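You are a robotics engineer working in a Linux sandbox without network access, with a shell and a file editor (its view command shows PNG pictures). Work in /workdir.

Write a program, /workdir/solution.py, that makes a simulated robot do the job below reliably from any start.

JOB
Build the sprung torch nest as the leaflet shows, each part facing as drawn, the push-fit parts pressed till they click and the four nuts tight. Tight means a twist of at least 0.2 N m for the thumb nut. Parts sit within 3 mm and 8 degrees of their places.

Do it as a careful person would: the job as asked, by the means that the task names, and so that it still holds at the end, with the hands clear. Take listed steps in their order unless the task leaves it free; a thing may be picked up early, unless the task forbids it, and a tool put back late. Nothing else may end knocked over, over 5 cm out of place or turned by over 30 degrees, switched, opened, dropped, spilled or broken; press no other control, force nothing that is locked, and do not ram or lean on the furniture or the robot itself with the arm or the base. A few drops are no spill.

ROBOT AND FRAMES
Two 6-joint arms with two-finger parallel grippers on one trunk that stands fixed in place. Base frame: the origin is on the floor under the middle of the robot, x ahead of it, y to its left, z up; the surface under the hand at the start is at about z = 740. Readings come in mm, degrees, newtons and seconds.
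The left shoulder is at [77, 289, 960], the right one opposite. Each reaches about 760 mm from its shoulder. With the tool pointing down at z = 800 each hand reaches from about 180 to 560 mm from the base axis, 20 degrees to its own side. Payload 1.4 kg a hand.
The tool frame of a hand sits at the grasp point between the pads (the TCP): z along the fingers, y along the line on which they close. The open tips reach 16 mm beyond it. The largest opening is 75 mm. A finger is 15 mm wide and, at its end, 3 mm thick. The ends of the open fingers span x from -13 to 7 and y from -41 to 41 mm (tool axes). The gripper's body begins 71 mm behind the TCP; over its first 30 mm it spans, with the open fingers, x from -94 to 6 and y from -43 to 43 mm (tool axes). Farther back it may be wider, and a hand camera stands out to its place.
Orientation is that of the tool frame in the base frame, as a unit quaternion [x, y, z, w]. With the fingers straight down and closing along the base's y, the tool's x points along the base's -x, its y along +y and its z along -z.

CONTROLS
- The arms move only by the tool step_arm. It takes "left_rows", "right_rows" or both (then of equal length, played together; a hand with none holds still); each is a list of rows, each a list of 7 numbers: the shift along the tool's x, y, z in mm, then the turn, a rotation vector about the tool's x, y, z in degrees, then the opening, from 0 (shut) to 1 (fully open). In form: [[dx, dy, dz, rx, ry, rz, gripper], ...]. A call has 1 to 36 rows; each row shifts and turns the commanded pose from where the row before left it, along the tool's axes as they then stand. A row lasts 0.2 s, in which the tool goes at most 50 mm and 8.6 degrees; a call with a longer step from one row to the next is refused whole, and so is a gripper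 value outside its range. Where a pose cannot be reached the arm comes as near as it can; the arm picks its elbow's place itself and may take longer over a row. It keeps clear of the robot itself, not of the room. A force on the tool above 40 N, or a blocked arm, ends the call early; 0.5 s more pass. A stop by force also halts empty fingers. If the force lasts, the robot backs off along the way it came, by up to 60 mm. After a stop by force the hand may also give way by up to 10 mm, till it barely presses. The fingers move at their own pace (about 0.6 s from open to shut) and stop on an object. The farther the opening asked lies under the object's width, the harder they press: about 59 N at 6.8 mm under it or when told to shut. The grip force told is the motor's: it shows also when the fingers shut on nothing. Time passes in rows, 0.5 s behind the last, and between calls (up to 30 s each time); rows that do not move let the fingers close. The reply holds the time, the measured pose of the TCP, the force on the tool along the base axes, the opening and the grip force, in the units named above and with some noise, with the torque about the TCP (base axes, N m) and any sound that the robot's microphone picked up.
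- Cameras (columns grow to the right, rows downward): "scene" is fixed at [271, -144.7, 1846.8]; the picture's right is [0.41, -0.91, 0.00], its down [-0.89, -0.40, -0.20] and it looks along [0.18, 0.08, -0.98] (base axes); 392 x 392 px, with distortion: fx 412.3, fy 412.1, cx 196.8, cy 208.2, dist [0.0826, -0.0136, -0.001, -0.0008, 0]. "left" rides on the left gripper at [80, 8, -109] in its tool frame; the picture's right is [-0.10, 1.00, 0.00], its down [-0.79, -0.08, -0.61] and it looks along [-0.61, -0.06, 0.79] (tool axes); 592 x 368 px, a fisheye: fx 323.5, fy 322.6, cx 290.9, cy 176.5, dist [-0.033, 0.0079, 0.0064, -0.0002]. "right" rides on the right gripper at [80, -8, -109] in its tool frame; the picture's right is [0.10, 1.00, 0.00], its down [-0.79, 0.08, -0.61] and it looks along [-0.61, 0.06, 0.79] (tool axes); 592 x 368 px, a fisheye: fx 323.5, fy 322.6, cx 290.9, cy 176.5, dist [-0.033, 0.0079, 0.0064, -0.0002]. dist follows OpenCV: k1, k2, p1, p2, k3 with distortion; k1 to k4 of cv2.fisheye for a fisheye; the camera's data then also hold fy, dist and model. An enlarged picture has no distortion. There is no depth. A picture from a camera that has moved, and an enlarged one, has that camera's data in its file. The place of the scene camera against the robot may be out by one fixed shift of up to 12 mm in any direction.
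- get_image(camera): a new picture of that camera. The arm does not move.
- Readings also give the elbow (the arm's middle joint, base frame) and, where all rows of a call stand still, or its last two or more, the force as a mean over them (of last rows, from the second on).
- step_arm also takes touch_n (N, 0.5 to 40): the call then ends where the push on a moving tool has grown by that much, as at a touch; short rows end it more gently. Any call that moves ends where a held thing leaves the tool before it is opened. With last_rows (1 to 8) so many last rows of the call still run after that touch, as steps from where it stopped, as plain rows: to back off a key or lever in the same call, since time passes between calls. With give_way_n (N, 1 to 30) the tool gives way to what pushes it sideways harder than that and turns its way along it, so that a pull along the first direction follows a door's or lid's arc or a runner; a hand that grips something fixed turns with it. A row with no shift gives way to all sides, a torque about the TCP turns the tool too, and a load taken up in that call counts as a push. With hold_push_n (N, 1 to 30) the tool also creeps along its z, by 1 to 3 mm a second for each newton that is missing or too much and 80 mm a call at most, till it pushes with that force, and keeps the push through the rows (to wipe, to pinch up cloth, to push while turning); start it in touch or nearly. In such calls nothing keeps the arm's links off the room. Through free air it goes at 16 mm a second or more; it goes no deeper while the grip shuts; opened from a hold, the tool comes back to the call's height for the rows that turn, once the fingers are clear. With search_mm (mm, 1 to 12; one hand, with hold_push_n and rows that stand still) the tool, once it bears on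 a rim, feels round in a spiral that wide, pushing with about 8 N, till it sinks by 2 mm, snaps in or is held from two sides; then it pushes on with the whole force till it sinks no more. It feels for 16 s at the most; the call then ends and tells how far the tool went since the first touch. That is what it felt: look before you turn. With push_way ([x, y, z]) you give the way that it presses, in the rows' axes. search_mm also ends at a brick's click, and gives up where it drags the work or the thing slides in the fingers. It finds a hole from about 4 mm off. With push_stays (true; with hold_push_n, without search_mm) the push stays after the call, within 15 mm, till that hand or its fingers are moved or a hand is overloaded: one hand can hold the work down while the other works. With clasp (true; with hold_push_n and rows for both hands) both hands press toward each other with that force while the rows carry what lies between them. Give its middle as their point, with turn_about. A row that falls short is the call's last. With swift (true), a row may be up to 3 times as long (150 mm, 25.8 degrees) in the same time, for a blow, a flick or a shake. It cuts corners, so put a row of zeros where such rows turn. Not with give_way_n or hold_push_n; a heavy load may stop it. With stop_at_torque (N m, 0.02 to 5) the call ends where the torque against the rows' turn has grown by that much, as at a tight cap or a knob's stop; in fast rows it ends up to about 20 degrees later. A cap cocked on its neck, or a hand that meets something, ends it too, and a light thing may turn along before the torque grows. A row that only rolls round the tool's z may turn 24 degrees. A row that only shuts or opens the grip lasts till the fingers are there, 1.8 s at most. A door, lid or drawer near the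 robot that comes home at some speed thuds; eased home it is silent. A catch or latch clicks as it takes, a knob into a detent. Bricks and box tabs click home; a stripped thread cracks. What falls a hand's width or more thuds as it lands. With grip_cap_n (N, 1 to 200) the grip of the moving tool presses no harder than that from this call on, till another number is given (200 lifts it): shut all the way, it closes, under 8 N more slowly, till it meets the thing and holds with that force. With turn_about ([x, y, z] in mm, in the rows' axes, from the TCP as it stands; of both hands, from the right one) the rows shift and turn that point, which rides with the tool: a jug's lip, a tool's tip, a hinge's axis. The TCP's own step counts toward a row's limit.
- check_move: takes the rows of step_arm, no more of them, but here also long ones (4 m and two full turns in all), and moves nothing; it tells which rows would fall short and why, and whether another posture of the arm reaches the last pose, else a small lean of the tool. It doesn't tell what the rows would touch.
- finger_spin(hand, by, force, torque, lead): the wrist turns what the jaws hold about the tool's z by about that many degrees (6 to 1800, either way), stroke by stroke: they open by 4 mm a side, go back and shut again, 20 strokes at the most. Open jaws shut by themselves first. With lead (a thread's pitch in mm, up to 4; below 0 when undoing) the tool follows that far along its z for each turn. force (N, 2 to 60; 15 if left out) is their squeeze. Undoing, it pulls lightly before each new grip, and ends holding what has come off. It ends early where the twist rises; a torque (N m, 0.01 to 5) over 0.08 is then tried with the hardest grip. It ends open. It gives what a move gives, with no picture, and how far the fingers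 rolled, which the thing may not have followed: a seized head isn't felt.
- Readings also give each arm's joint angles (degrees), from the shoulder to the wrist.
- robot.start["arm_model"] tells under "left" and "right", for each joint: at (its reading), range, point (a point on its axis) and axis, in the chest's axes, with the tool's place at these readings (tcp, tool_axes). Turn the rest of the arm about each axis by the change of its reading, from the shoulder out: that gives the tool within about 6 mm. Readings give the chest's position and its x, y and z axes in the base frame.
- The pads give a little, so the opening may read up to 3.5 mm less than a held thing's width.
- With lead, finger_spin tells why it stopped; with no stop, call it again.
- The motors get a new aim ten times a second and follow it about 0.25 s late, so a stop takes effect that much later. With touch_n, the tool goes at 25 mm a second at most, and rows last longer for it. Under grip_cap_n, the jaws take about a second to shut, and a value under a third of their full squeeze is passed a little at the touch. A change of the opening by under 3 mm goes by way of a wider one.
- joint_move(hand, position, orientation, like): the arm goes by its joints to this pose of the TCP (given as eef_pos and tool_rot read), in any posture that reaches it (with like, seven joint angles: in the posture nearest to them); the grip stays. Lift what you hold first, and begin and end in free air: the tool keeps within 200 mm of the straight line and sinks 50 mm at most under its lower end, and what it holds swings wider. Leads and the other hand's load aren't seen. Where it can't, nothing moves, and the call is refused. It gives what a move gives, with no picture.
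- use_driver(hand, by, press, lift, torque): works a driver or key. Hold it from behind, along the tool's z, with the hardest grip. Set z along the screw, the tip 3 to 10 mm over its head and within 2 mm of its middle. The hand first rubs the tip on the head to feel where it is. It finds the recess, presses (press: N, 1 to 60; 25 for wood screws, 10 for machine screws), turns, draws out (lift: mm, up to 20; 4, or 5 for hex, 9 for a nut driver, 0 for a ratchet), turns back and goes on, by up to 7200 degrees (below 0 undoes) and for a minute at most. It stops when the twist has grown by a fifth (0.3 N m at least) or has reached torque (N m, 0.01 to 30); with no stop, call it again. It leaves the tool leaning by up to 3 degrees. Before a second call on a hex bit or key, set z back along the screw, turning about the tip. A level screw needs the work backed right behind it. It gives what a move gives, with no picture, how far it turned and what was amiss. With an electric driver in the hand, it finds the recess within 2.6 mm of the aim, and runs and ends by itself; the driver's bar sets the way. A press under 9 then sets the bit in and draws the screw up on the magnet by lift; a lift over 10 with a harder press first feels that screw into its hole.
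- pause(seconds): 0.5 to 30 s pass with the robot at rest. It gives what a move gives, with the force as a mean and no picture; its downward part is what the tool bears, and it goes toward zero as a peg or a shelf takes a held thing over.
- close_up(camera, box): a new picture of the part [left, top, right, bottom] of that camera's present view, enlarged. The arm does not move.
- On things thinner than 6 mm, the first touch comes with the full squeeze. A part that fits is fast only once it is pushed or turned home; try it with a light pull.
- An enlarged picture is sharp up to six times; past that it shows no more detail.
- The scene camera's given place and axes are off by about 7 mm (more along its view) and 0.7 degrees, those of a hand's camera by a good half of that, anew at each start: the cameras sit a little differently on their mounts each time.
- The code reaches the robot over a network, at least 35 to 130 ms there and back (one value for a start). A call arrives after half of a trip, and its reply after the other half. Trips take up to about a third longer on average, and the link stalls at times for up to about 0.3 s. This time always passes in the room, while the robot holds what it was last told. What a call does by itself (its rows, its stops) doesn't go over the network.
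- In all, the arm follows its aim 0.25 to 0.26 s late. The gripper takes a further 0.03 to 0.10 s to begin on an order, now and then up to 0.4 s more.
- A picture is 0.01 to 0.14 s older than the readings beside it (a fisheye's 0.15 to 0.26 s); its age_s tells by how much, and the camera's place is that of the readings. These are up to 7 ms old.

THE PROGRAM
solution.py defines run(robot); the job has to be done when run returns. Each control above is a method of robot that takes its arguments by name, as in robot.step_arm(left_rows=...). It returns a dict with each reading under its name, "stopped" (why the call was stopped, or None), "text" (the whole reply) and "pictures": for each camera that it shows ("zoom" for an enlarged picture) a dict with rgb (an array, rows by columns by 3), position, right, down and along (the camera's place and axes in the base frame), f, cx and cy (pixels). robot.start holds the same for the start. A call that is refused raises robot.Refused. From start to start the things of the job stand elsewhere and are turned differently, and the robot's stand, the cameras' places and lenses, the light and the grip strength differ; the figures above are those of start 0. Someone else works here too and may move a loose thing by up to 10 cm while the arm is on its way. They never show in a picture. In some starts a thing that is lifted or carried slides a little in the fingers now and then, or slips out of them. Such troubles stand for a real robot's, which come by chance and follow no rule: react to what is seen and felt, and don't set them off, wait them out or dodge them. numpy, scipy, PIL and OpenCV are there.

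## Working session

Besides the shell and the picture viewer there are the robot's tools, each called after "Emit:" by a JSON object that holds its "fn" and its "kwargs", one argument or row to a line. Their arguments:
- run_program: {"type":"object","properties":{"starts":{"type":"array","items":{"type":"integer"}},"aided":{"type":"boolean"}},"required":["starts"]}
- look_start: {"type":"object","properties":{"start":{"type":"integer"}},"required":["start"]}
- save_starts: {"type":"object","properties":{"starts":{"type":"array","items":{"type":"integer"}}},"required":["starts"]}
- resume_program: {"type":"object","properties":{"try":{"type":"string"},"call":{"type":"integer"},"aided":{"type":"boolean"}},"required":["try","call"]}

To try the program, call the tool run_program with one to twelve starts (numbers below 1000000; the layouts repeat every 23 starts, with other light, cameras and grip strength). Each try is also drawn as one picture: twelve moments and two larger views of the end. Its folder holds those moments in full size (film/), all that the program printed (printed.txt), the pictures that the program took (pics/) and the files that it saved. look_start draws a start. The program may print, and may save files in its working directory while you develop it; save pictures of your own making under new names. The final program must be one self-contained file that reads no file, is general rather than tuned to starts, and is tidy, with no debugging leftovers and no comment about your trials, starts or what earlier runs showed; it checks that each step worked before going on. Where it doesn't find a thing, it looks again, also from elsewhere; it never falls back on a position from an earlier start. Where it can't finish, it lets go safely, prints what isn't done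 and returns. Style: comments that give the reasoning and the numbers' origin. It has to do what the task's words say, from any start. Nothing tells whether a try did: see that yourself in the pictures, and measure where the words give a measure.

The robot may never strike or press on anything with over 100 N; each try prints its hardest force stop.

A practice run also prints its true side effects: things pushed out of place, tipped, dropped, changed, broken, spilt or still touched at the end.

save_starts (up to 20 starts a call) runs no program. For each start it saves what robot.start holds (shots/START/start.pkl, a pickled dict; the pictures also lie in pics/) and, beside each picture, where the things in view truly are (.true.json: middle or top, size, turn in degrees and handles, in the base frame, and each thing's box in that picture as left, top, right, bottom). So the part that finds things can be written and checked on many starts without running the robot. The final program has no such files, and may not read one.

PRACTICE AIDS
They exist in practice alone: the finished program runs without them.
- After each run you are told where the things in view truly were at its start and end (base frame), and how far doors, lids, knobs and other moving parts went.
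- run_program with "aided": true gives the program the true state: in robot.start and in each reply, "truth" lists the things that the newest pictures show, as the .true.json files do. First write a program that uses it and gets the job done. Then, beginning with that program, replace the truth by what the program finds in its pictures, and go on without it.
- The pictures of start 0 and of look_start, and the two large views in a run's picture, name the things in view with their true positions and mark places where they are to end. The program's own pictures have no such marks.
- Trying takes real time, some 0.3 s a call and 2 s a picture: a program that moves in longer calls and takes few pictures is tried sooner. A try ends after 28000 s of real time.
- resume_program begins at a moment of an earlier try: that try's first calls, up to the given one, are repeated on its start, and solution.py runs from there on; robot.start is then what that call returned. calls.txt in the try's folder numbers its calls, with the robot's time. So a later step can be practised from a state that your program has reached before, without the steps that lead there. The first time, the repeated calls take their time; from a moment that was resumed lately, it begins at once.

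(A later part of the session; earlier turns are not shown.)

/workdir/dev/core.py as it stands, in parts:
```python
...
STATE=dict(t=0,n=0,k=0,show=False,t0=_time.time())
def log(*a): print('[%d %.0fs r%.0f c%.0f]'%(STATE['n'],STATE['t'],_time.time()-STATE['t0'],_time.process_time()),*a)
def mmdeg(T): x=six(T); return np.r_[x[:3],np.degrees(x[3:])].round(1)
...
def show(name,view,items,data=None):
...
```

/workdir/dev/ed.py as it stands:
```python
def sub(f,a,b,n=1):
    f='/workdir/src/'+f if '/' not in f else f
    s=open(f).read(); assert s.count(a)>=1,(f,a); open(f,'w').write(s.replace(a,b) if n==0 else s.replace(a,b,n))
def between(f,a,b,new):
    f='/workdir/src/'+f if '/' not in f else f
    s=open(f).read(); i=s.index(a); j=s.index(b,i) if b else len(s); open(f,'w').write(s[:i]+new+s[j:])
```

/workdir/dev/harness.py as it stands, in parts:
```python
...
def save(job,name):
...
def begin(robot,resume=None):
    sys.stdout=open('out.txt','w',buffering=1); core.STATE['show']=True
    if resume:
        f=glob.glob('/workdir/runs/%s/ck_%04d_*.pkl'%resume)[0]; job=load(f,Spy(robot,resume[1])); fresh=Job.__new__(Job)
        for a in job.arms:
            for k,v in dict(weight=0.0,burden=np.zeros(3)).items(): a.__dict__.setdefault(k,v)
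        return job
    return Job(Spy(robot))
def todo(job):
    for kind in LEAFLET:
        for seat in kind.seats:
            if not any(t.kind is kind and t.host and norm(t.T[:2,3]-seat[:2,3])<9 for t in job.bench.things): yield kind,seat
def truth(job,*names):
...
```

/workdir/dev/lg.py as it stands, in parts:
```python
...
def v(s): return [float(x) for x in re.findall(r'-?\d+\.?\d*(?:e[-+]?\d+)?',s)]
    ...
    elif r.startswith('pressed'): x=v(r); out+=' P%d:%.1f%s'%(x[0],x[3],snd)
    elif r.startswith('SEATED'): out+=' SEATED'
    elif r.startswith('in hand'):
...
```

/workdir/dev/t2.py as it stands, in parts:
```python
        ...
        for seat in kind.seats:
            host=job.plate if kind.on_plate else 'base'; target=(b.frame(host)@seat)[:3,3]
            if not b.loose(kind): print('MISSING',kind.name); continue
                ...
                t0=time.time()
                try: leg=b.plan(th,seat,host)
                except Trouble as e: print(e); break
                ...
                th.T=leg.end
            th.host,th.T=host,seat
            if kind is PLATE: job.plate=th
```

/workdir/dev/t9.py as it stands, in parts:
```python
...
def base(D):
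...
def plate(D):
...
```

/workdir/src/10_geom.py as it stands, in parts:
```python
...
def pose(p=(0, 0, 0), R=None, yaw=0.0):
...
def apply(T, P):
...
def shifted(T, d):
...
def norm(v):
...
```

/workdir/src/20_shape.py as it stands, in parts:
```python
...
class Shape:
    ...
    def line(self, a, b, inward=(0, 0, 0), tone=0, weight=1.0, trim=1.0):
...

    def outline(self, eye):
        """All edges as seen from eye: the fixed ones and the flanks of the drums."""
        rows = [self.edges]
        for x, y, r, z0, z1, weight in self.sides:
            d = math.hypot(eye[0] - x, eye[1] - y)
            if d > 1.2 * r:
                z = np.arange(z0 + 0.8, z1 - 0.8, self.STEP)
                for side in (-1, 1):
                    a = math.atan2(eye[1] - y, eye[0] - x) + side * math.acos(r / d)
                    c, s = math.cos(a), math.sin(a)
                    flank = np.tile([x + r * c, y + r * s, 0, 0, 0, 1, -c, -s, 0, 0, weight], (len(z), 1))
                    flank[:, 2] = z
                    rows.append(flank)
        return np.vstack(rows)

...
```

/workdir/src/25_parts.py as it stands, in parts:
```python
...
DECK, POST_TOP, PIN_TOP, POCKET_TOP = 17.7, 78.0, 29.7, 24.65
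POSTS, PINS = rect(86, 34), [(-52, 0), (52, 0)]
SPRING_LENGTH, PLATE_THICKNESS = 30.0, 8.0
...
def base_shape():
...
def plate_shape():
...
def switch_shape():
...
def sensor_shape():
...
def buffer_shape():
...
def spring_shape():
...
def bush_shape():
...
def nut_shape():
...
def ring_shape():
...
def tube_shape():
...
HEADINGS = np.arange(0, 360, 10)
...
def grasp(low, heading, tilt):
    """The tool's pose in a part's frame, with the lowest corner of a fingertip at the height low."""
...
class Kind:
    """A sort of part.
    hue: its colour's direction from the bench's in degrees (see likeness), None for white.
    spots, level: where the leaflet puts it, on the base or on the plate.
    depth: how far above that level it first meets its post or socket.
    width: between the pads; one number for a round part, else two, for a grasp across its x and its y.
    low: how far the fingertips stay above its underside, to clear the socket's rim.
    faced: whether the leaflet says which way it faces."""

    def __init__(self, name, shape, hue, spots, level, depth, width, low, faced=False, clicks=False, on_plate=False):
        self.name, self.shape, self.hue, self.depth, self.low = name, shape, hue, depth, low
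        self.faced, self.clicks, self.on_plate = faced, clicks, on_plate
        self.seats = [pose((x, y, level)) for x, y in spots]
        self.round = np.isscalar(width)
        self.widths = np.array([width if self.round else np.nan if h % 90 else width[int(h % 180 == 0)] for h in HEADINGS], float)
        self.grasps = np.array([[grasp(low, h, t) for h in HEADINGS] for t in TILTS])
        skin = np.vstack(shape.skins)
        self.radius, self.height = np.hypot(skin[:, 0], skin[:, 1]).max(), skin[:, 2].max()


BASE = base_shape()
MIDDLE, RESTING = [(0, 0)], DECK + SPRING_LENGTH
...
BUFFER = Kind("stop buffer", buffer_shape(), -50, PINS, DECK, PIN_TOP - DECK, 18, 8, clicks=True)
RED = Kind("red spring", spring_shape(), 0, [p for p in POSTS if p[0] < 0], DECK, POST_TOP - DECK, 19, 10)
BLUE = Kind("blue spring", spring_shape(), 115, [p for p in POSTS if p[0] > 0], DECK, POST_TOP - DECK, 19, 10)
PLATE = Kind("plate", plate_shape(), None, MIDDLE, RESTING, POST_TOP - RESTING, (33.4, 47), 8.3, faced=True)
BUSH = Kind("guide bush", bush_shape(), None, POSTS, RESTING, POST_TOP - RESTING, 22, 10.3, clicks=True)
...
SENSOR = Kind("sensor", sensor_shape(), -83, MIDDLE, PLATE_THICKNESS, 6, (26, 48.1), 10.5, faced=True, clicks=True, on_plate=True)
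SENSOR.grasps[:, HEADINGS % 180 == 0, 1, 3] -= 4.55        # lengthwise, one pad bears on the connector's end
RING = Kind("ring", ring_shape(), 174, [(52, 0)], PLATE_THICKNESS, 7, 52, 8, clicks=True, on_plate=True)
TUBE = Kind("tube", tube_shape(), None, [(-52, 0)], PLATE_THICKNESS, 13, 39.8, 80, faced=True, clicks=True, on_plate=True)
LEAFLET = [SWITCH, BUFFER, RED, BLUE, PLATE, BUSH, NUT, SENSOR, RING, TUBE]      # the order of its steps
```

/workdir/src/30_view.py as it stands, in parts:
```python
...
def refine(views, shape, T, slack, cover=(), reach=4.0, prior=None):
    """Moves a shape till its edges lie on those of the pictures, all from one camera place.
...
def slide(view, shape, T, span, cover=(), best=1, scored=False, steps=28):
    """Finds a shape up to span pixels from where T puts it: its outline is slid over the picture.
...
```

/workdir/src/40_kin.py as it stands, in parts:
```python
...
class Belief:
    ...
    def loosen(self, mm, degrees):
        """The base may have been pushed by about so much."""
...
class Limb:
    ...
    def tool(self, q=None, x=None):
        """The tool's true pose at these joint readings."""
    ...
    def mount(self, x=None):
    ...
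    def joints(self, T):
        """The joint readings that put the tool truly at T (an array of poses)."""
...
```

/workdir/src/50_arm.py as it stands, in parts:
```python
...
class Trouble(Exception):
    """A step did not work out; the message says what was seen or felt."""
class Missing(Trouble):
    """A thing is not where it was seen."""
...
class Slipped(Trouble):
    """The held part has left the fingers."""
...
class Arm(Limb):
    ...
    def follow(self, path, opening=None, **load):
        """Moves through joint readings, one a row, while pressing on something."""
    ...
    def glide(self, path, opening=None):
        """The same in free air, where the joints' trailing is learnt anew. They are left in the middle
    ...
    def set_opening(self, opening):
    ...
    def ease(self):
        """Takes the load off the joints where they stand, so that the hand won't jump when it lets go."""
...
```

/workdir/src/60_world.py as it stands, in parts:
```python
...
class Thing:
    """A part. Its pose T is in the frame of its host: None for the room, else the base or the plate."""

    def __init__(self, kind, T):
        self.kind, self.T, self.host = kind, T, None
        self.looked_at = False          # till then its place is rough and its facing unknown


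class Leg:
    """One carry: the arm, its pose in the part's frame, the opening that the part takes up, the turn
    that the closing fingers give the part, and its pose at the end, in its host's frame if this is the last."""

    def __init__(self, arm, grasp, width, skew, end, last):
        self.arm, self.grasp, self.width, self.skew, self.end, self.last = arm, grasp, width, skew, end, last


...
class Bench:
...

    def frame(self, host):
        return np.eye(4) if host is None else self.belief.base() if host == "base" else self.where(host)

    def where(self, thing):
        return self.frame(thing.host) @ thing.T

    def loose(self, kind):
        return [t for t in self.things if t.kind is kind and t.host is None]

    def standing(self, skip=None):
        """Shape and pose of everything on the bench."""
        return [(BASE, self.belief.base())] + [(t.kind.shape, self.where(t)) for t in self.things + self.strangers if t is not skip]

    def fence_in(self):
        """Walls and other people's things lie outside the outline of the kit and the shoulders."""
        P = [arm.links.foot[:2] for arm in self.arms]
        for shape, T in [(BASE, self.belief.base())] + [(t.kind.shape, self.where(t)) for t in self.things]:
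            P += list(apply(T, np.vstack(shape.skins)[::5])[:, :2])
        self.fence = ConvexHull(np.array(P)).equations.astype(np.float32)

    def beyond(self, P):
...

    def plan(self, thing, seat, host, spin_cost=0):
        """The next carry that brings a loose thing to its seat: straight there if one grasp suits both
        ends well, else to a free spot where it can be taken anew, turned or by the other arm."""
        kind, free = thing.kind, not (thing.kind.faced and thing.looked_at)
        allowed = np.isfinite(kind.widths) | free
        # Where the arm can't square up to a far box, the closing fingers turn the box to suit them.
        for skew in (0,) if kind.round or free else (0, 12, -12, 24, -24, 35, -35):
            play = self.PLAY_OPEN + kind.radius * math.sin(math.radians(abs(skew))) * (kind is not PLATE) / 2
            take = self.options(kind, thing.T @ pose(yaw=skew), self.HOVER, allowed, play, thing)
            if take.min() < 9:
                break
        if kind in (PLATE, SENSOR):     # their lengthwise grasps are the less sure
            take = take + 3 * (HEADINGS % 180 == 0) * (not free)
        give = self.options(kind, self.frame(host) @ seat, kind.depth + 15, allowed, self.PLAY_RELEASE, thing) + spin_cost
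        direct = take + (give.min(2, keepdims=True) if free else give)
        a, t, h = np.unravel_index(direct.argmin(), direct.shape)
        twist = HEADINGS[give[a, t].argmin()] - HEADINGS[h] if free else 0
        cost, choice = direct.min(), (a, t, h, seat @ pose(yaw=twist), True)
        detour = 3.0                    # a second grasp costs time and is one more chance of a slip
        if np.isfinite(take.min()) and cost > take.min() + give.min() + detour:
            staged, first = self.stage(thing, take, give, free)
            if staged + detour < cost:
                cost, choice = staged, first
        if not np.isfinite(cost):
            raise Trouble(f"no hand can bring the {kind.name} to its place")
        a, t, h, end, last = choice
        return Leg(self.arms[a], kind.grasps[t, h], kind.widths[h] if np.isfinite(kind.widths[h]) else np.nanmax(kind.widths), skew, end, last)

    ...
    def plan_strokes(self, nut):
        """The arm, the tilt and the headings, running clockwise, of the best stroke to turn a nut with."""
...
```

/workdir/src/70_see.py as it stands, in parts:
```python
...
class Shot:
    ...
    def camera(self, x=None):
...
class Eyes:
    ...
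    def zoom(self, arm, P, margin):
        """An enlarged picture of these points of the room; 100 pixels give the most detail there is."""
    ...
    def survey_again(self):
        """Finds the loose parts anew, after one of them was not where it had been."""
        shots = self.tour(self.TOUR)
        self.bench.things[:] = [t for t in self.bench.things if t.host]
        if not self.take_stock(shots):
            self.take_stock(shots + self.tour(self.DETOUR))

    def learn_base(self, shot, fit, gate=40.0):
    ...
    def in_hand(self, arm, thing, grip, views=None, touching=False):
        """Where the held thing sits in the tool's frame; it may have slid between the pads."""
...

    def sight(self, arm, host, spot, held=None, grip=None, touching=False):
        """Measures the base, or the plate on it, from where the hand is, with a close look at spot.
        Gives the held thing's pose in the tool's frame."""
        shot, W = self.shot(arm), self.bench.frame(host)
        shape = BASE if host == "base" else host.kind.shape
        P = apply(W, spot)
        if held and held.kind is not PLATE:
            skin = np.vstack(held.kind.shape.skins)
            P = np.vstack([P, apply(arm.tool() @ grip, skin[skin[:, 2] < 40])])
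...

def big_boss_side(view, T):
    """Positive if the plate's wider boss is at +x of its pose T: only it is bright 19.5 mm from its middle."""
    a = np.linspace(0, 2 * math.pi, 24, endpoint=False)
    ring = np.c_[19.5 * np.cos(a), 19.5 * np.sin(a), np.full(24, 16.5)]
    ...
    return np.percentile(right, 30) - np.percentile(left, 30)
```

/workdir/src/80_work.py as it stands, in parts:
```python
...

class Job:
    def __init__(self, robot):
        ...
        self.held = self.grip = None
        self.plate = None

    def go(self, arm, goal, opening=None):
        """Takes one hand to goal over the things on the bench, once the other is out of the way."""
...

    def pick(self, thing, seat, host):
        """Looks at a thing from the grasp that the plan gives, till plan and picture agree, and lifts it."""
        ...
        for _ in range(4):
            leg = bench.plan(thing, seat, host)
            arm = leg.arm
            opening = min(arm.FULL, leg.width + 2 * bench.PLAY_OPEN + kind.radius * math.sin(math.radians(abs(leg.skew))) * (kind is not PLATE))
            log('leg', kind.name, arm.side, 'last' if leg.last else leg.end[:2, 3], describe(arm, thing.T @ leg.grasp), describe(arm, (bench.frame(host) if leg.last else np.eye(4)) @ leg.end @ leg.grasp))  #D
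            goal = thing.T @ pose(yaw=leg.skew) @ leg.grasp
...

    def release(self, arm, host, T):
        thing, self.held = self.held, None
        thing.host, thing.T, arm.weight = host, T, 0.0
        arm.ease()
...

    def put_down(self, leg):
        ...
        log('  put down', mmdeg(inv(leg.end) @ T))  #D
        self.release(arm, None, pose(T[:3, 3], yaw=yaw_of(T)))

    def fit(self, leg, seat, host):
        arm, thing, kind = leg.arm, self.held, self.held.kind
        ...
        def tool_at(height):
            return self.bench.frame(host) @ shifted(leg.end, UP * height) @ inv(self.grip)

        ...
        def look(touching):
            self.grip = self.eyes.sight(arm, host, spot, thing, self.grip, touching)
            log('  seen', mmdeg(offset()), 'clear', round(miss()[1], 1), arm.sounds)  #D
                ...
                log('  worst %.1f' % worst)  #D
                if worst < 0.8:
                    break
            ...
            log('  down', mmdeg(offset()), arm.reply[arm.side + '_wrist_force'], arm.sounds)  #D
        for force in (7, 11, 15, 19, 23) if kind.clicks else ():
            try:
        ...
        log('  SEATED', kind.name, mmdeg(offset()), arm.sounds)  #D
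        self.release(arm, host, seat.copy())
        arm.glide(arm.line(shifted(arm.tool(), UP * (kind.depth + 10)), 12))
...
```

```bash
cd /workdir; python3 dev/lg.py 034_start1 0 350 | cut -c1-300 | head -4; grep "STROKE\|Error\|Trouble\|Stopped" runs/034_start1/out.txt | sed 's/ r[0-9]* c[0-9]*\]/]/; s/\[(\[544.0, -113.0, 779.0\], -91.0, 0),//; s/(\[544.0, -113.0, 79[89].0\], -91.0, 0),//; s/\.0,/,/g'| cut -c1-200; grep "heard\|stopped" runs/034_start1/texts.txt
```

```text
0 0s thumb nut right last (450,-257) h10 t35 (574,-28) h29 t35 | L0.81 (-4.0,-2.0,c6.3,1°) peck (-1.9,-0.4,c-6.1,1°) down0.8 (-1.2,0.6,c-6.2,1°) SEATED
right 45 [170.   162.86 155.71 148.57 141.43 134.29 127.14 120.   112.86 105.71  98.57  91.43  84.29  77.14  70.  ] s0.49/8.3 STROKE 0 23.8 14.8 14.4 25.5 [-9.4, -7.9, 2.8] [0.07, -0.04, 0.14] [ 9.5  1.1 -0.6 -0.4  1.1 -0.6] [([543.0, -
Traceback (most recent call last):
[349 629s] STROKE 0 23.8 14.8 14.4 25.5 [-9.4, -7.9, 2.8] [0.07, -0.04, 0.14] [ 9.5  1.1 -0.6 -0.4  1.1 -0.6] [([543, -113, 779.0], -91, 0), ([543, -113, 798.0], -91, 0), ([578, -27, 818.0], 98, 0)] [
[355 640s] STROKE 1 23.8 8.3 8.0 24.8 [-5.6, -4.7, 2.5] [0.03, 0.05, 0.09] [ 2.3  1.1 -2.1 -0.   0.7 -0.7] [([543, -113, 779.0], -91, 0), ([543, -113, 798.0], -91, 0), ([578, -27, 818.0], -3, 0)] []
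[361 652s] STROKE 2 23.8 6.8 5.5 25.0 [-6.8, -5.6, 1.0] [-0.04, 0.09, 0.15] [ 2.7  1.  -1.8 -0.2  0.8 -0.8] [([543, -113, 779.0], -91, 0), ([543, -113, 798.0], -91, 0), ([578, -27, 818.0], -95, 0)] []
[367 662s] STROKE 3 23.8 7.6 5.1 25.0 [-6.5, -5.5, 2.2] [0.07, 0, 0.02] [ 4.5  0.9 -1.1 -0.2  1.2 -0.8] [([543, -113, 779.0], -91, 0), ([543, -113, 798.0], -91, 0), ([578, -27, 817.0], 175, 0)] []
[373 674s] STROKE 4 23.8 6.8 4.9 24.9 [-6.3, -3.9, 3.0] [0.05, 0.04, 0.1] [ 2.1  1.3 -1.8 -0.   0.4 -0.8] [([543, -113, 779.0], -91, 0), ([543, -113, 798.0], -91, 0), ([578, -27, 817.0], 85, 0)] []
[379 684s] STROKE 5 23.8 7.2 5.5 25.3 [-2, -0.8, 3.4] [-0.01, 0.14, 0.06] [ 3.   1.  -1.6 -0.1  0.6 -1. ] [([543, -113, 779.0], -91, 0), ([543, -113, 798.0], -91, 0), ([578, -27, 817.0], -4, 0)] []
[385 695s] STROKE 6 23.8 7.1 5.0 25.0 [-5.4, -5, 2.2] [0.05, 0.01, 0.07] [ 4.2  1.1  0.4 -0.4  1.  -0.8] [([543, -113, 779.0], -91, 0), ([543, -113, 798.0], -91, 0), ([578, -27, 817.0], -95, 0)] []
[391 706s] STROKE 7 23.8 7.5 5.1 24.9 [-7.4, -5.4, 2.5] [0.11, -0.06, 0.06] [ 4.2  1.2 -0.4 -0.   0.9 -0.7] [([543, -113, 779.0], -91, 0), ([543, -113, 798.0], -91, 0), ([578, -27, 816.0], 175, 0)] []
[397 718s] STROKE 8 23.8 7.1 5.0 24.7 [-1.6, -2.8, 3.1] [-0.03, 0.12, 0.12] [ 3.9  1.3  0.4 -0.3  0.6 -0.4] [([543, -113, 779.0], -91, 0), ([543, -113, 798.0], -91, 0), ([578, -27, 816.0], 84, 0)] []
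[403 729s] STROKE 9 23.8 7.3 4.8 24.9 [-7.1, -6.1, 2.7] [0.04, -0.03, 0.06] [ 3.9  1.2 -0.8 -0.   0.8 -0.7] [([543, -113, 779.0], -91, 0), ([543, -113, 798.0], -91, 0), ([578, -27, 816.0], -5, 0)] []
[409 740s] STROKE 10 23.8 6.6 5.6 24.7 [-6.5, -6, 2.5] [0.06, -0.06, 0.08] [ 3.2  1.2 -0.3 -0.1  0.8 -0.7] [([543, -113, 779.0], -91, 0), ([543, -113, 798.0], -91, 0), ([578, -27, 815.0], -95, 0)] []
[415 751s] STROKE 11 23.8 6.8 5.2 25.1 [-5.6, -5.2, 2.5] [0.12, -0.05, 0.04] [ 2.8  1.4 -0.4  0.1  0.3 -0.5] [([543, -113, 779.0], -91, 0), ([543, -113, 798.0], -91, 0), ([578, -27, 815.0], 175, 0)] [
[421 762s] STROKE 12 23.8 7.1 5.0 24.9 [-5.8, -5, 2.9] [0.06, -0.01, 0.05] [ 3.7  1.1  0.1 -0.3  0.7 -0.7] [([543, -113, 779.0], -91, 0), ([543, -113, 798.0], -91, 0), ([578, -27, 815.0], 85, 0)] []
[427 772s] STROKE 13 23.8 7.0 4.6 24.9 [-7.6, -6.4, 2.3] [0.05, -0.04, 0.07] [ 2.9  1.6  0.1  0.1  0.4 -0.6] [([543, -113, 779.0], -91, 0),  ([578, -27, 814.0], -5, 0)] []
[433 784s] STROKE 14 23.8 7.3 5.3 24.9 [-6.3, -5.3, 2.7] [0.08, -0.02, 0.06] [ 3.6  1.3 -0.5 -0.2  0.8 -0.8] [([543, -113, 779.0], -91, 0),  ([578, -27, 814.0], -95, 0)] []
[439 794s] STROKE 15 23.8 7.0 5.6 24.9 [-5.6, -5.1, 1.9] [0.09, -0.06, 0.06] [ 4.3  1.4 -0.1  0.1  0.9 -0.5] [([543, -113, 779.0], -91, 0),  ([578, -27, 814.0], 174, 0)] []
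[445 805s] STROKE 16 23.8 7.6 5.2 25.1 [-6.2, -5.9, 2.3] [0.04, -0.01, 0.07] [ 3.2  1.4 -1.3  0.1  0.7 -0.6] [([543, -113, 779.0], -91, 0),  ([578, -27, 813.0], 85, 0)] []
[451 815s] STROKE 17 23.8 8.0 6.7 25.6 [-6.4, -4.8, 2.6] [0.09, -0.07, 0.06] [ 6.   1.2 -0.2 -0.1  1.2 -0.8] [([543, -113, 779.0], -91, 0),  ([579, -27, 813.0], -11, 0)] []
[457 826s] STROKE 18 23.8 10.5 10.5 25.3 [-6, -5.7, 2.3] [0.07, -0.01, 0.07] [ 3.3  1.6 -1.7 -0.1  1.  -0.8] [([543, -113, 779.0], -91, 0),  ([579, -27, 813.0], -108, 0)] []
[463 837s] STROKE 19 23.8 9.4 9.4 25.3 [-7.5, -6.3, 2.0] [0.01, -0.02, 0.05] [ 3.4  1.  -1.7 -0.   0.9 -1. ]   ([579, -27, 812.0], 153, 0)] []
[469 849s] STROKE 20 23.8 5.8 6.5 24.9 [-4.7, -4.5, 2.8] [0.04, 0.05, 0.08] [ 2.6  0.9 -1.5 -0.3  1.2 -1. ]   ([579, -27, 812.0], 55, 0)] []
[475 860s] STROKE 21 23.8 7.0 5.9 25.0 [-10.5, -8.9, 3.0] [0.05, -0.06, 0.04] [ 3.2  0.4 -1.8 -0.   1.1 -1.1]   ([579, -27, 812.0], -34, 0)] []
[481 870s] STROKE 22 23.8 7.3 5.2 25.2 [-7.9, -5.9, 2.2] [0.06, -0.04, 0.11] [ 5.3  1.4 -1.   0.1  1.1 -1.3]   ([579, -27, 811.0], -124, 0)] []
[487 882s] STROKE 23 23.8 6.9 5.8 25.0 [-7.4, -6.4, 0.7] [0.14, -0.07, 0.08] [-0.   1.5  2.4 -0.1  0.3 -0.3]   ([579, -27, 811.0], -151, 0)] []
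[493 894s] STROKE 24 23.8 10.4 12.1 25.0 [-4.4, -4.3, 2.2] [-0.04, 0.01, 0.13] [ 1.2  1.6  1.4 -0.1  0.6 -0.5]   ([579, -27, 811.0], -178, 0)] []
[499 905s] STROKE 25 23.8 6.3 7.9 25.4 [-2.6, -4.1, 1.7] [0, 0.14, 0.17] [ 2.3  1.7  1.2 -0.1  0.8 -0.4]   ([579, -27, 811.0], -179, 0)] []
[505 916s] STROKE 26 23.1 8.0 12.1 24.9 [-2.9, -3.4, 2.1] [-0.01, 0.1, 0.14] [ 3.   1.4  0.1 -0.5  1.1 -0.9]   ([579, -27, 811.0], 177, 0)] []
[511 927s] STROKE 27 22.400000000000002 14.6 13.7 24.7 [-5.7, -6.7, 2.2] [0.1, -0.07, 0.16] [-0.8  1.6  1.   0.1  0.4 -0.6]   ([579, -27, 811.0], 175, 0)] []
[517 938s] STROKE 28 21.700000000000003 20.0 19.7 25.2 [-0.9, -2.3, 2.7] [-0.01, 0.09, 0.12] [ 2.6  1.5  1.1 -0.   0.7 -0.7]   ([579, -27, 811.0], 165, 0)] []
    raise Stopped(reply["stopped"])
core.Stopped: stopped in row 13 (right hand): the held thing left the tool; the commanded pose is now the measured one
stopped in row 13 (right hand): the held thing left the tool; the commanded pose is now the measured one
```

```bash
cd /workdir; cp -r src src_bak1; python3 - <<'E'
import sys; sys.path.insert(0,'dev')
from ed import *
# --- shapes
sub('20_shape.py','''    def outline(self, eye):''','''    def join(self, other, z):
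        """Adds another shape, raised by z."""
        self.solids += [np.c_[planes[:, :3], planes[:, 3] - z * planes[:, 2]] for planes in other.solids]
        self.skins += [skin + UP * z for skin in other.skins]
        self.sides += [(x, y, r, z0 + z, z1 + z, weight) for x, y, r, z0, z1, weight in other.sides]
        self.prisms += [(*prism[:5], prism[5] + z) for prism in other.prisms]
        self.edges = np.vstack([self.edges, other.edges + np.eye(11)[2] * z])
        return self

    def outline(self, eye):''')
f='25_parts.py'
sub(f,"spots, level: where the leaflet puts it, on the base or on the plate.","spots, level: where the leaflet puts it, in the base's frame.")
sub(f,", clicks=False, on_plate=False):",", clicks=False):")
sub(f,"self.faced, self.clicks, self.on_plate = faced, clicks, on_plate","self.faced, self.clicks = faced, clicks")
between(f,'BASE = base_shape()',None,'''MIDDLE, RESTING = [(0, 0)], DECK + SPRING_LENGTH
UPPER_DECK = RESTING + PLATE_THICKNESS
BASE, NEST = base_shape(), base_shape().join(plate_shape(), RESTING)
SWITCH = Kind("limit switch", switch_shape(), -155, MIDDLE, DECK, POCKET_TOP - DECK, (28, 14), 11, faced=True, clicks=True)
BUFFER = Kind("stop buffer", buffer_shape(), -50, PINS, DECK, PIN_TOP - DECK, 18, 8, clicks=True)
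RED = Kind("red spring", spring_shape(), 0, [p for p in POSTS if p[0] < 0], DECK, POST_TOP - DECK, 19, 10)
BLUE = Kind("blue spring", spring_shape(), 115, [p for p in POSTS if p[0] > 0], DECK, POST_TOP - DECK, 19, 10)
PLATE = Kind("plate", plate_shape(), None, MIDDLE, RESTING, POST_TOP - RESTING, (33.4, 47), 8.3, faced=True)
BUSH = Kind("guide bush", bush_shape(), None, POSTS, RESTING, POST_TOP - RESTING, 22, 10.3)
NUT = Kind("thumb nut", nut_shape(), -73, POSTS, POST_TOP - 6, 6, 26, 6)       # as it sits before the thread takes it
SENSOR = Kind("sensor", sensor_shape(), -83, MIDDLE, UPPER_DECK, 6, (26, 48.1), 10.5, faced=True, clicks=True)
SENSOR.grasps[:, HEADINGS % 180 == 0, 1, 3] -= 4.55        # lengthwise, one pad bears on the connector's end
RING = Kind("ring", ring_shape(), 174, [(52, 0)], UPPER_DECK, 7, 52, 8, clicks=True)
TUBE = Kind("tube", tube_shape(), None, [(-52, 0)], UPPER_DECK, 13, 39.8, 80, faced=True, clicks=True)
LEAFLET = [SWITCH, BUFFER, RED, BLUE, PLATE, BUSH, NUT, SENSOR, RING, TUBE]      # the order of its steps
NUT_HOME, PITCH = RESTING + BUSH.height + 0.5, 1.25         # the nut ends on its bush; M8 thread
''')
sub(f,"RESTING + BUSH.height + 0.5, 1.25","RESTING + 16, 1.25")
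f='60_world.py'
sub(f,'''    """A part. Its pose T is in the frame of its host: None for the room, else the base or the plate."""''','''    """A part. Its pose T is in the room's frame while it is loose, and in the base's once it is fitted."""''')
sub(f,"self.kind, self.T, self.host = kind, T, None","self.kind, self.T, self.fitted = kind, T, False")
sub(f,"in its host's frame if this is the last","in the base's frame if this is the last")
between(f,"    def frame(self, host):","    def fence_in",'''    def where(self, thing):
        return self.belief.base() @ thing.T if thing.fitted else thing.T

    def loose(self, kind):
        return [t for t in self.things if t.kind is kind and not t.fitted]

    def nest(self):
        """The base's shape, with the plate once the four bushes have centred that."""
        return NEST if sum(t.kind is BUSH and t.fitted for t in self.things) == 4 else BASE

    def standing(self, skip=None):
        """Shape and pose of everything on the bench."""
        nest = self.nest()
        return [(nest, self.belief.base())] + [(t.kind.shape, self.where(t)) for t in self.things + self.strangers
                                               if t is not skip and not (t.kind is PLATE and nest is NEST)]

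''')
sub(f,"def plan(self, thing, seat, host, spin_cost=0):","def plan(self, thing, seat):")
sub(f,"self.frame(host) @ seat, kind.depth + 15, allowed, self.PLAY_RELEASE, thing) + spin_cost","self.belief.base() @ seat, kind.depth + 15, allowed, self.PLAY_RELEASE, thing)")
f='70_see.py'
sub(f,"if t.host]","if t.fitted]")
between(f,"    def sight(self","\n\ndef big_boss_side",'''    def sight(self, arm, spot, held=None, grip=None, touching=False):
        """Measures the nest from where the hand is, with a close look at these points of it.
        Gives the pictures and the held thing's pose in the tool's frame."""
        shot, W, shape = self.shot(arm), self.belief.base(), self.bench.nest()
        P = apply(W, spot)
        if held and held.kind is not PLATE:
            skin = np.vstack(held.kind.shape.skins)
            P = np.vstack([P, apply(arm.tool() @ grip, skin[skin[:, 2] < 40])])
        views = [self.zoom(arm, P, 12), shot.view]
        if held:
            grip = self.in_hand(arm, held, grip, views if held.kind.radius > 19 else views[:1], touching)
            if grip is None:
                raise Slipped(f"the {held.kind.name} is not between the fingers")
        cover, prior = self.cover(arm, (shape, W), held, grip), inv(arm.camera()) @ W
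        starts = [prior] + slide(shot.view, shape, prior, 14, cover, 1)
        fit = max((refine(views[1:], shape, S, [6, 6, 4, 1.5, 1.5, 1.5], cover, 10, prior) for S in starts), key=lambda f: f.share)
        fit = refine(views, shape, fit.T, [6, 6, 4, 1.5, 1.5, 1.5], cover, 1.2, prior)
        log('sight', round(fit.share, 2), mmdeg(inv(prior) @ fit.T))  #D
        show('sight', views[1], [(shape, fit.T, cover)], dict(T=fit.T)); show('sightz', views[0], [(shape, fit.T, cover)])  #D
        if fit.share < 0.4:
            raise Trouble("the nest is not where it was")
        self.belief.loosen(0.3, 0.1)
        self.learn_base(shot, fit, math.inf)
        log('  surprise', round(self.belief.surprise), mmdeg(inv(inv(arm.camera()) @ self.belief.base()) @ fit.T))  #D
        return views, grip

    def examine(self, arm, thing):
        """How far a fitted part is from where it should be, as a pose in its own frame; None if it isn't there."""
        kind = thing.kind
        views, _ = self.sight(arm, apply(thing.T, np.vstack(kind.shape.skins)))
        views = views if kind.radius > 19 else views[:1]
        prior, cover = inv(arm.camera()) @ self.bench.where(thing), self.cover(arm, (kind.shape, self.bench.where(thing)))
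        slack = [1.5, 1.5, 3, 1, 1, 1] if kind is PLATE else [0.4, 0.4, 4, 1, 1, 0.1 if kind.round else 2]
        fit = max((refine(views, kind.shape, prior @ pose(UP * z), slack, cover, 2.5, prior) for z in (0, -2, 2, 4, 6.5)), key=lambda f: f.share)
        log('examine', kind.name, round(fit.share, 2), mmdeg(inv(prior) @ fit.T))  #D
        show('examine', views[0], [(kind.shape, fit.T, cover)], dict(kind=kind.name, C=arm.camera(), prior=prior, T=fit.T, width=arm.width, mount=arm.mount()))  #D
        return inv(prior) @ fit.T if fit.share > 0.4 else None
''')
f='80_work.py'
sub(f,"        self.plate = None\n","")
sub(f,"def pick(self, thing, seat, host)","def pick(self, thing, seat)")
sub(f,"bench.plan(thing, seat, host)","bench.plan(thing, seat)")
sub(f,"(bench.frame(host) if","(self.belief.base() if")
sub(f,"def release(self, arm, host, T)","def release(self, arm, fitted, T)")
sub(f,"thing.host, thing.T, arm.weight = host, T, 0.0","thing.fitted, thing.T, arm.weight = fitted, T, 0.0")
sub(f,"self.release(arm, None,","self.release(arm, False,")
sub(f,"def fit(self, leg, seat, host)","def fit(self, leg, seat)")
sub(f,"self.bench.frame(host)","self.belief.base()",0)
sub(f,"self.grip = self.eyes.sight(arm, host, spot,","_, self.grip = self.eyes.sight(arm, spot,")
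sub(f,"for force in (7, 11, 15, 19, 23) if kind.clicks else ():","for force in (7, 11, 15, 19, 23) if kind.clicks else (7, 11, 14) if kind is BUSH else ():")
sub(f,"if worst < 0.8:","if worst < 1.1:")
between(f,"        self.release(arm, host, seat.copy())",None,'''        self.release(arm, True, seat.copy())
        arm.glide(arm.line(shifted(arm.tool(), UP * 14), 7), min(arm.FULL, arm.opening + 8))
        self.eyes.examine(arm, thing)

    def screw(self, nut):
        """Runs a nut down and tightens it. Few posts are in reach of an upright hand, so the wrist's own
        spin won't do: the leaning hand swings round the post instead."""
        arm, tilt, headings = self.bench.plan_strokes(nut)
        opening, span = NUT.widths[0] + 2 * self.bench.PLAY_TURN, headings[0] - headings[-1]

        def tools():
            return np.array([self.bench.where(nut) @ grasp(3.5, h, tilt) for h in headings])

        def twist():
            reply = arm.reply
            lever = (arm.tool() - self.bench.where(nut))[:3, 3] / 1000
            return reply[arm.side + "_moment"][2] + np.cross(lever, reply[arm.side + "_wrist_force"])[2]

        log('strokes', arm.side, tilt, headings[0], headings[-1])  #D
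        self.go(arm, shifted(tools()[0], UP * 16), opening)
        for stroke in range(int(4500 / span)):
            if stroke % 4 == 0:
                off = self.eyes.examine(arm, nut)
                if off is None:
                    raise Missing("the thumb nut is not on its post")
                nut.T[2, 3] += off[2, 3]
                arm.glide(arm.line(tools()[0], 3))
            arm.set_opening(0)
            if abs(arm.width + 1.5 - NUT.widths[0]) > 3.5:
                raise Trouble("the fingers did not close on the thumb nut")
            path = arm.joints(tools())
            step = len(path) if nut.T[2, 3] > NUT_HOME + 1.3 else 2
            for k in range(1, len(path), step):
                arm.follow(path[k:k + step], force=-2 * UP)
                log('  twist %.2f' % twist(), stroke, k, round(nut.T[2, 3], 1), arm.width, arm.reply[arm.side + '_wrist_force'], arm.reply[arm.side + '_moment'], mmdeg(inv(tools()[:k + step][-1]) @ arm.tool()), arm.sounds, spy(self, twist()))  #D
                if twist() > TIGHT:
                    break
            tight = twist() > TIGHT
            arm.ease()
            arm.set_opening(opening)
            nut.T[2, 3] = max(NUT_HOME, nut.T[2, 3] - PITCH * span / 360)
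            if tight:
                break
            arm.glide(arm.joints(tools())[-2::-1])
        else:
            raise Trouble("the thumb nut does not come tight")
        arm.glide(arm.line(shifted(arm.tool(), UP * 16), 8))
        self.eyes.examine(arm, nut)

    def install(self, kind, seat):
        for _ in range(6):
            target = (self.belief.base() @ seat)[:3, 3]
            thing = min(self.bench.loose(kind), key=lambda t: norm(t.T[:3, 3] - target))
            try:
                leg = self.pick(thing, seat)
            except Missing:
                self.eyes.survey_again()
                continue
            if leg.last:
                self.fit(leg, seat)
                if kind is NUT:
                    self.screw(thing)
                return
            self.put_down(leg)
''')
sub(f,"class Job:","TIGHT = 0.42\n\n\nclass Job:")
h='/workdir/dev/harness.py'
sub(h,"        return job\n","""        for t in job.bench.things:
            if hasattr(t,'host'): t.fitted=t.host is not None; del t.host
        return job
""")
sub(h,"t.kind is kind and t.host and","t.kind is kind and t.fitted and")
open('/workdir/dev/core.py','a').write('''def spy(job,tw):
    if not STATE.get('spy') or tw<0.14: return ''
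    r=job.robot.get_image(camera='scene'); 
    return [(t['centre'],t['yaw']) for t in r.get('truth',[]) if 'nut' in t['name'] and t['centre'][2]>790 or 'base' in t['name']]
''')
t='/workdir/dev/t2.py'
sub(t,"host=job.plate if kind.on_plate else 'base'; target=(b.frame(host)@seat)","target=(job.belief.base()@seat)")
sub(t,"b.plan(th,seat,host)","b.plan(th,seat)"); sub(t,"b.frame(host)","job.belief.base()"); sub(t,"th.host,th.T=host,seat","th.fitted,th.T=True,seat"); sub(t,"            if kind is PLATE: job.plate=th\n","")
sub('/workdir/dev/lg.py',"    elif r.startswith('SEATED')","    elif r.startswith('examine'): x=v(r); out+=' E%.2f/z%.1f'%(x[0],x[3])\n    elif r.startswith('twist'): out+=' %.2f'%v(r)[0]\n    elif r.startswith('SEATED')")
E
cat > solution.py <<'E'
import sys; sys.path.insert(0,'/workdir/dev')
from harness import *
def run(robot):
    job=begin(robot,('031_start1',323)); core.STATE['spy']=True
    try:
        core.TIGHT=0.9
        job.install(NUT,NUT.seats[3]); save(job,'nut')
    except Exception: traceback.print_exc(file=sys.stdout)
    try:
        if job.held is None: job.arms[1].ease(); job.arms[1].set_opening(50)
        for kind in (SENSOR,RING,TUBE):
            job.install(kind,kind.seats[0]); save(job,kind.name); print(truth(job,'sensor','ring ','nest ring','tube'))
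    except Exception: traceback.print_exc(file=sys.stdout)
E
cd dev; python3 t2.py 1 | tail -3
```

```text
sensor right True (284,-168) h90 t25 q[ 26  13 132  21 -21 -64] (565,-121) h74 t25 q[ 18  58  40  65 -20 -56] 0.0s
ring right True (564,-342) h-90 t35 q[ 2 64 43 72 36 91] (611,-129) h-16 t35 q[21 56 47 45 21 30] 0.2s
tube right True (429,-277) h20 t25 q[  3  16 107  30  -6 -18] (513,-103) h4 t25 q[26 37 61 55 10 17] 0.1s
```

Emit:
{"fn": "resume_program", "kwargs": {
  "try": "031_start1",
  "call": 323,
  "aided": true
}}

```text
start 1: the program ran to its end; ended at 1288 s after 539 calls; force stops 0; side effects: nf amp is still touched; picture: runs/035_start1/film.png
truly, at the start (base frame, mm): nest base middle [544.0, -113.0, 779.0], turned -91.0 degrees; die spring middle [379.0, 61.0, 755.0], turned -97.0 degrees; die spring middle [646.0, -22.0, 755.0], turned -93.0 degrees; die spring middle [551.0, 169.0, 755.0], turned -172.0 degrees; die spring middle [402.0, -20.0, 755.0], turned 103.0 degrees; nest plate middle [659.0, 138.0, 751.0], turned -91.0 degrees; guide bush middle [391.0, -169.0, 748.0], turned 155.0 degrees; guide bush middle [447.0, -108.0, 748.0], turned -63.0 degrees; guide bush middle [401.0, -347.0, 748.0], turned 88.0 degrees; guide bush middle [447.0, -319.0, 748.0], turned -106.0 degrees; limit switch middle [457.0, 220.0, 755.0], turned 74.0 degrees; stop buffer middle [448.0, 123.0, 753.0], turned 162.0 degrees; stop buffer middle [455.0, 31.0, 753.0], turned 102.0 degrees; thumb nut middle [652.0, -421.0, 747.0], turned 158.0 degrees; thumb nut middle [291.0, -274.0, 747.0], turned -134.0 degrees; thumb nut middle [459.0, -259.0, 747.0], turned 179.0 degrees
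truly, at the end (base frame, mm): nest base middle [543.0, -113.0, 779.0], turned -91.0 degrees; die spring middle [511.0, -26.0, 773.0], turned -117.0 degrees; die spring middle [579.0, -27.0, 773.0], turned 177.0 degrees; die spring middle [509.0, -198.0, 773.0], turned 72.0 degrees; nest plate middle [544.0, -112.0, 798.0], turned -91.0 degrees; guide bush middle [509.0, -198.0, 796.0], turned 143.0 degrees; guide bush middle [511.0, -26.0, 796.0], turned -64.0 degrees; guide bush middle [579.0, -27.0, 796.0], turned 118.0 degrees; guide bush middle [577.0, -199.0, 796.0], turned -92.0 degrees; stop buffer middle [543.0, -165.0, 771.0], turned 131.0 degrees; thumb nut middle [652.0, -421.0, 747.0], turned 158.0 degrees; thumb nut middle [291.0, -274.0, 747.0], turned -134.0 degrees; thumb nut middle [579.0, -27.0, 811.0], turned 89.0 degrees; thumb nut middle [527.0, -302.0, 747.0], turned 109.0 degrees; sensor unit middle [547.0, -109.0, 811.0], turned -89.0 degrees; nest ring middle [661.0, -252.0, 749.0], turned -95.0 degrees
```

```bash
cd /workdir; ls; wc -l src/*.py dev/*.py; cat solution.py; python3 dev/lg.py 035_start1 | head -150
```

```text
dev
pics
runs
shots
solution.py
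src
src_bak1
start0
v
    78 src/10_geom.py
   152 src/20_shape.py
   129 src/25_parts.py
   162 src/30_view.py
   159 src/40_kin.py
   195 src/50_arm.py
   224 src/60_world.py
   383 src/70_see.py
   226 src/80_work.py
    33 dev/cal1.py
    13 dev/cal2.py
    31 dev/cal3.py
    23 dev/cal4.py
    30 dev/core.py
    21 dev/data.py
    79 dev/dim1.py
    14 dev/dim2.py
    15 dev/dim3.py
    12 dev/dim4.py
    16 dev/dim5.py
    25 dev/dim6.py
    29 dev/dims.py
     6 dev/ed.py
    30 dev/fing.py
    35 dev/harness.py
    11 dev/j1.py
     5 dev/j2.py
    31 dev/lg.py
   107 dev/lib0.py
    16 dev/mont.py
    16 dev/plot.py
    10 dev/s1.py
    12 dev/s2.py
    27 dev/s3.py
    24 dev/s4.py
     7 dev/s5.py
    46 dev/see1.py
    34 dev/see2.py
    31 dev/see3.py
    34 dev/see4.py
    30 dev/see5.py
    10 dev/stub1.py
    10 dev/stub6.py
     6 dev/t1.py
     7 dev/t10.py
    15 dev/t11.py
    18 dev/t12.py
     8 dev/t13.py
    23 dev/t14.py
    20 dev/t15.py
    21 dev/t16.py
    12 dev/t17.py
    25 dev/t2.py
    10 dev/t3.py
    10 dev/t4.py
    12 dev/t5.py
    25 dev/t6.py
    14 dev/t7.py
     5 dev/t8.py
    44 dev/t9.py
  2856 total
import sys; sys.path.insert(0,'/workdir/dev')
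from harness import *
def run(robot):
    job=begin(robot,('031_start1',323)); core.STATE['spy']=True
    try:
        core.TIGHT=0.9
        job.install(NUT,NUT.seats[3]); save(job,'nut')
    except Exception: traceback.print_exc(file=sys.stdout)
    try:
        if job.held is None: job.arms[1].ease(); job.arms[1].set_opening(50)
        for kind in (SENSOR,RING,TUBE):
            job.install(kind,kind.seats[0]); save(job,kind.name); print(truth(job,'sensor','ring ','nest ring','tube'))
    except Exception: traceback.print_exc(file=sys.stdout)

0 0s thumb nut right last (450,-257) h10 t35 (574,-28) h29 t35 | L0.81 (-1.0,-1.6,c9.1,1°) peck (-1.3,0.0,c-6.6,1°) down0.5 (-1.2,0.0,c-6.5,0°) SEATED E0.83/z0.3 strokes right 45 170.0 70.0 E0.81/z-1.0 0.17 0.09 0.19 0.23 E0.90/z0.0 0.19 0.14 0.17 0.18 E0.85/z0.1 0.08 0.19 0.18 0.18 E0.90/z-0.1 0.19 0.15 0.21 0.17 E0.89/z0.1 0.19 0.12 0.09 0.12 0.10 0.13 0.17 0.15 0.16 0.11 0.09 0.09 0.07 0.10 0.19 0.19 E0.88/z-0.1 0.11 0.11 0.08 0.10 0.09 0.16 0.15 0.14 0.13 0.14 0.21 0.30 0.21 0.41 0.34 0.57 0.89 0.64 0.45 0.75 0.23 0.50 0.70 0.31 0.69 0.43 0.67 0.35 E0.89/z-0.2 0.48 0.67 0.31 0.78 0.35 0.80 0.42 0.44 0.73 0.37 0.72 0.52 0.88 0.37 0.43 0.72 0.45 0.88 0.64 0.65 0.75 0.50 0.62 0.55 0.77 0.70 0.56 0.63 E0.83/z-0.2 0.51 0.56 0.57 0.54 0.72 0.42 0.64 0.59 0.56 0.63 0.40 0.72 0.47 0.47 0.54 0.37 0.63 0.43 0.74 0.36 0.73 0.58 0.46 0.74 0.28 0.75 0.47 0.77 E0.85/z-0.2 0.57 0.34 0.62 0.45 0.63 0.42 0.77 0.77 0.34 0.76 0.50 0.74 0.48 0.87 0.73 0.42 0.79 0.59 0.72 0.47 0.66 0.65 0.46 0.62 0.34
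Traceback (most recent call last):
core.Stopped: stopped in row 2 (right hand): the held thing left the tool; the commanded pose is now the measured one
780 1094s sensor right last (583,-390) h-20 t35 (539,-111) h9 t35 | L0.75
782 1099s sensor right [ 425. -275.] (580,-395) h-45 t50 (415,-273) h-40 t50 | L0.77 put down [ 3.1 -0.9 -0.1  0.1 -0.3 -0.4]
792 1120s sensor right last (424,-280) h50 t25 (541,-110) h-1 t25 | L0.73 h0.57/2.5 (-1.6,2.1,c10.2,2°) peck (-2.9,5.8,c5.2,4°) (-1.5,-0.7,c6.8,0°) peck (-3.0,7.2,c5.7,1°) (-1.6,1.3,c6.3,1°) peck (-1.4,7.3,c5.5,2°) (0.3,-0.2,c8.2,0°) peck (-2.0,6.7,c5.7,1°) peck (-1.6,6.2,c5.6,1°) peck (-1.8,6.3,c5.6,1°) peck (-1.5,6.0,c5.7,1°) peck (-1.1,5.5,c5.6,2°) peck (-1.3,5.7,c5.5,2°) (-0.3,-0.4,c5.7,1°) peck (-0.1,3.7,c5.0,1°) peck (-0.4,4.8,c4.8,2°) peck (-2.0,4.8,c4.9,2°) (-1.7,2.2,c5.6,1°) peck
Traceback (most recent call last):
core.Trouble: the sensor does not go on
```

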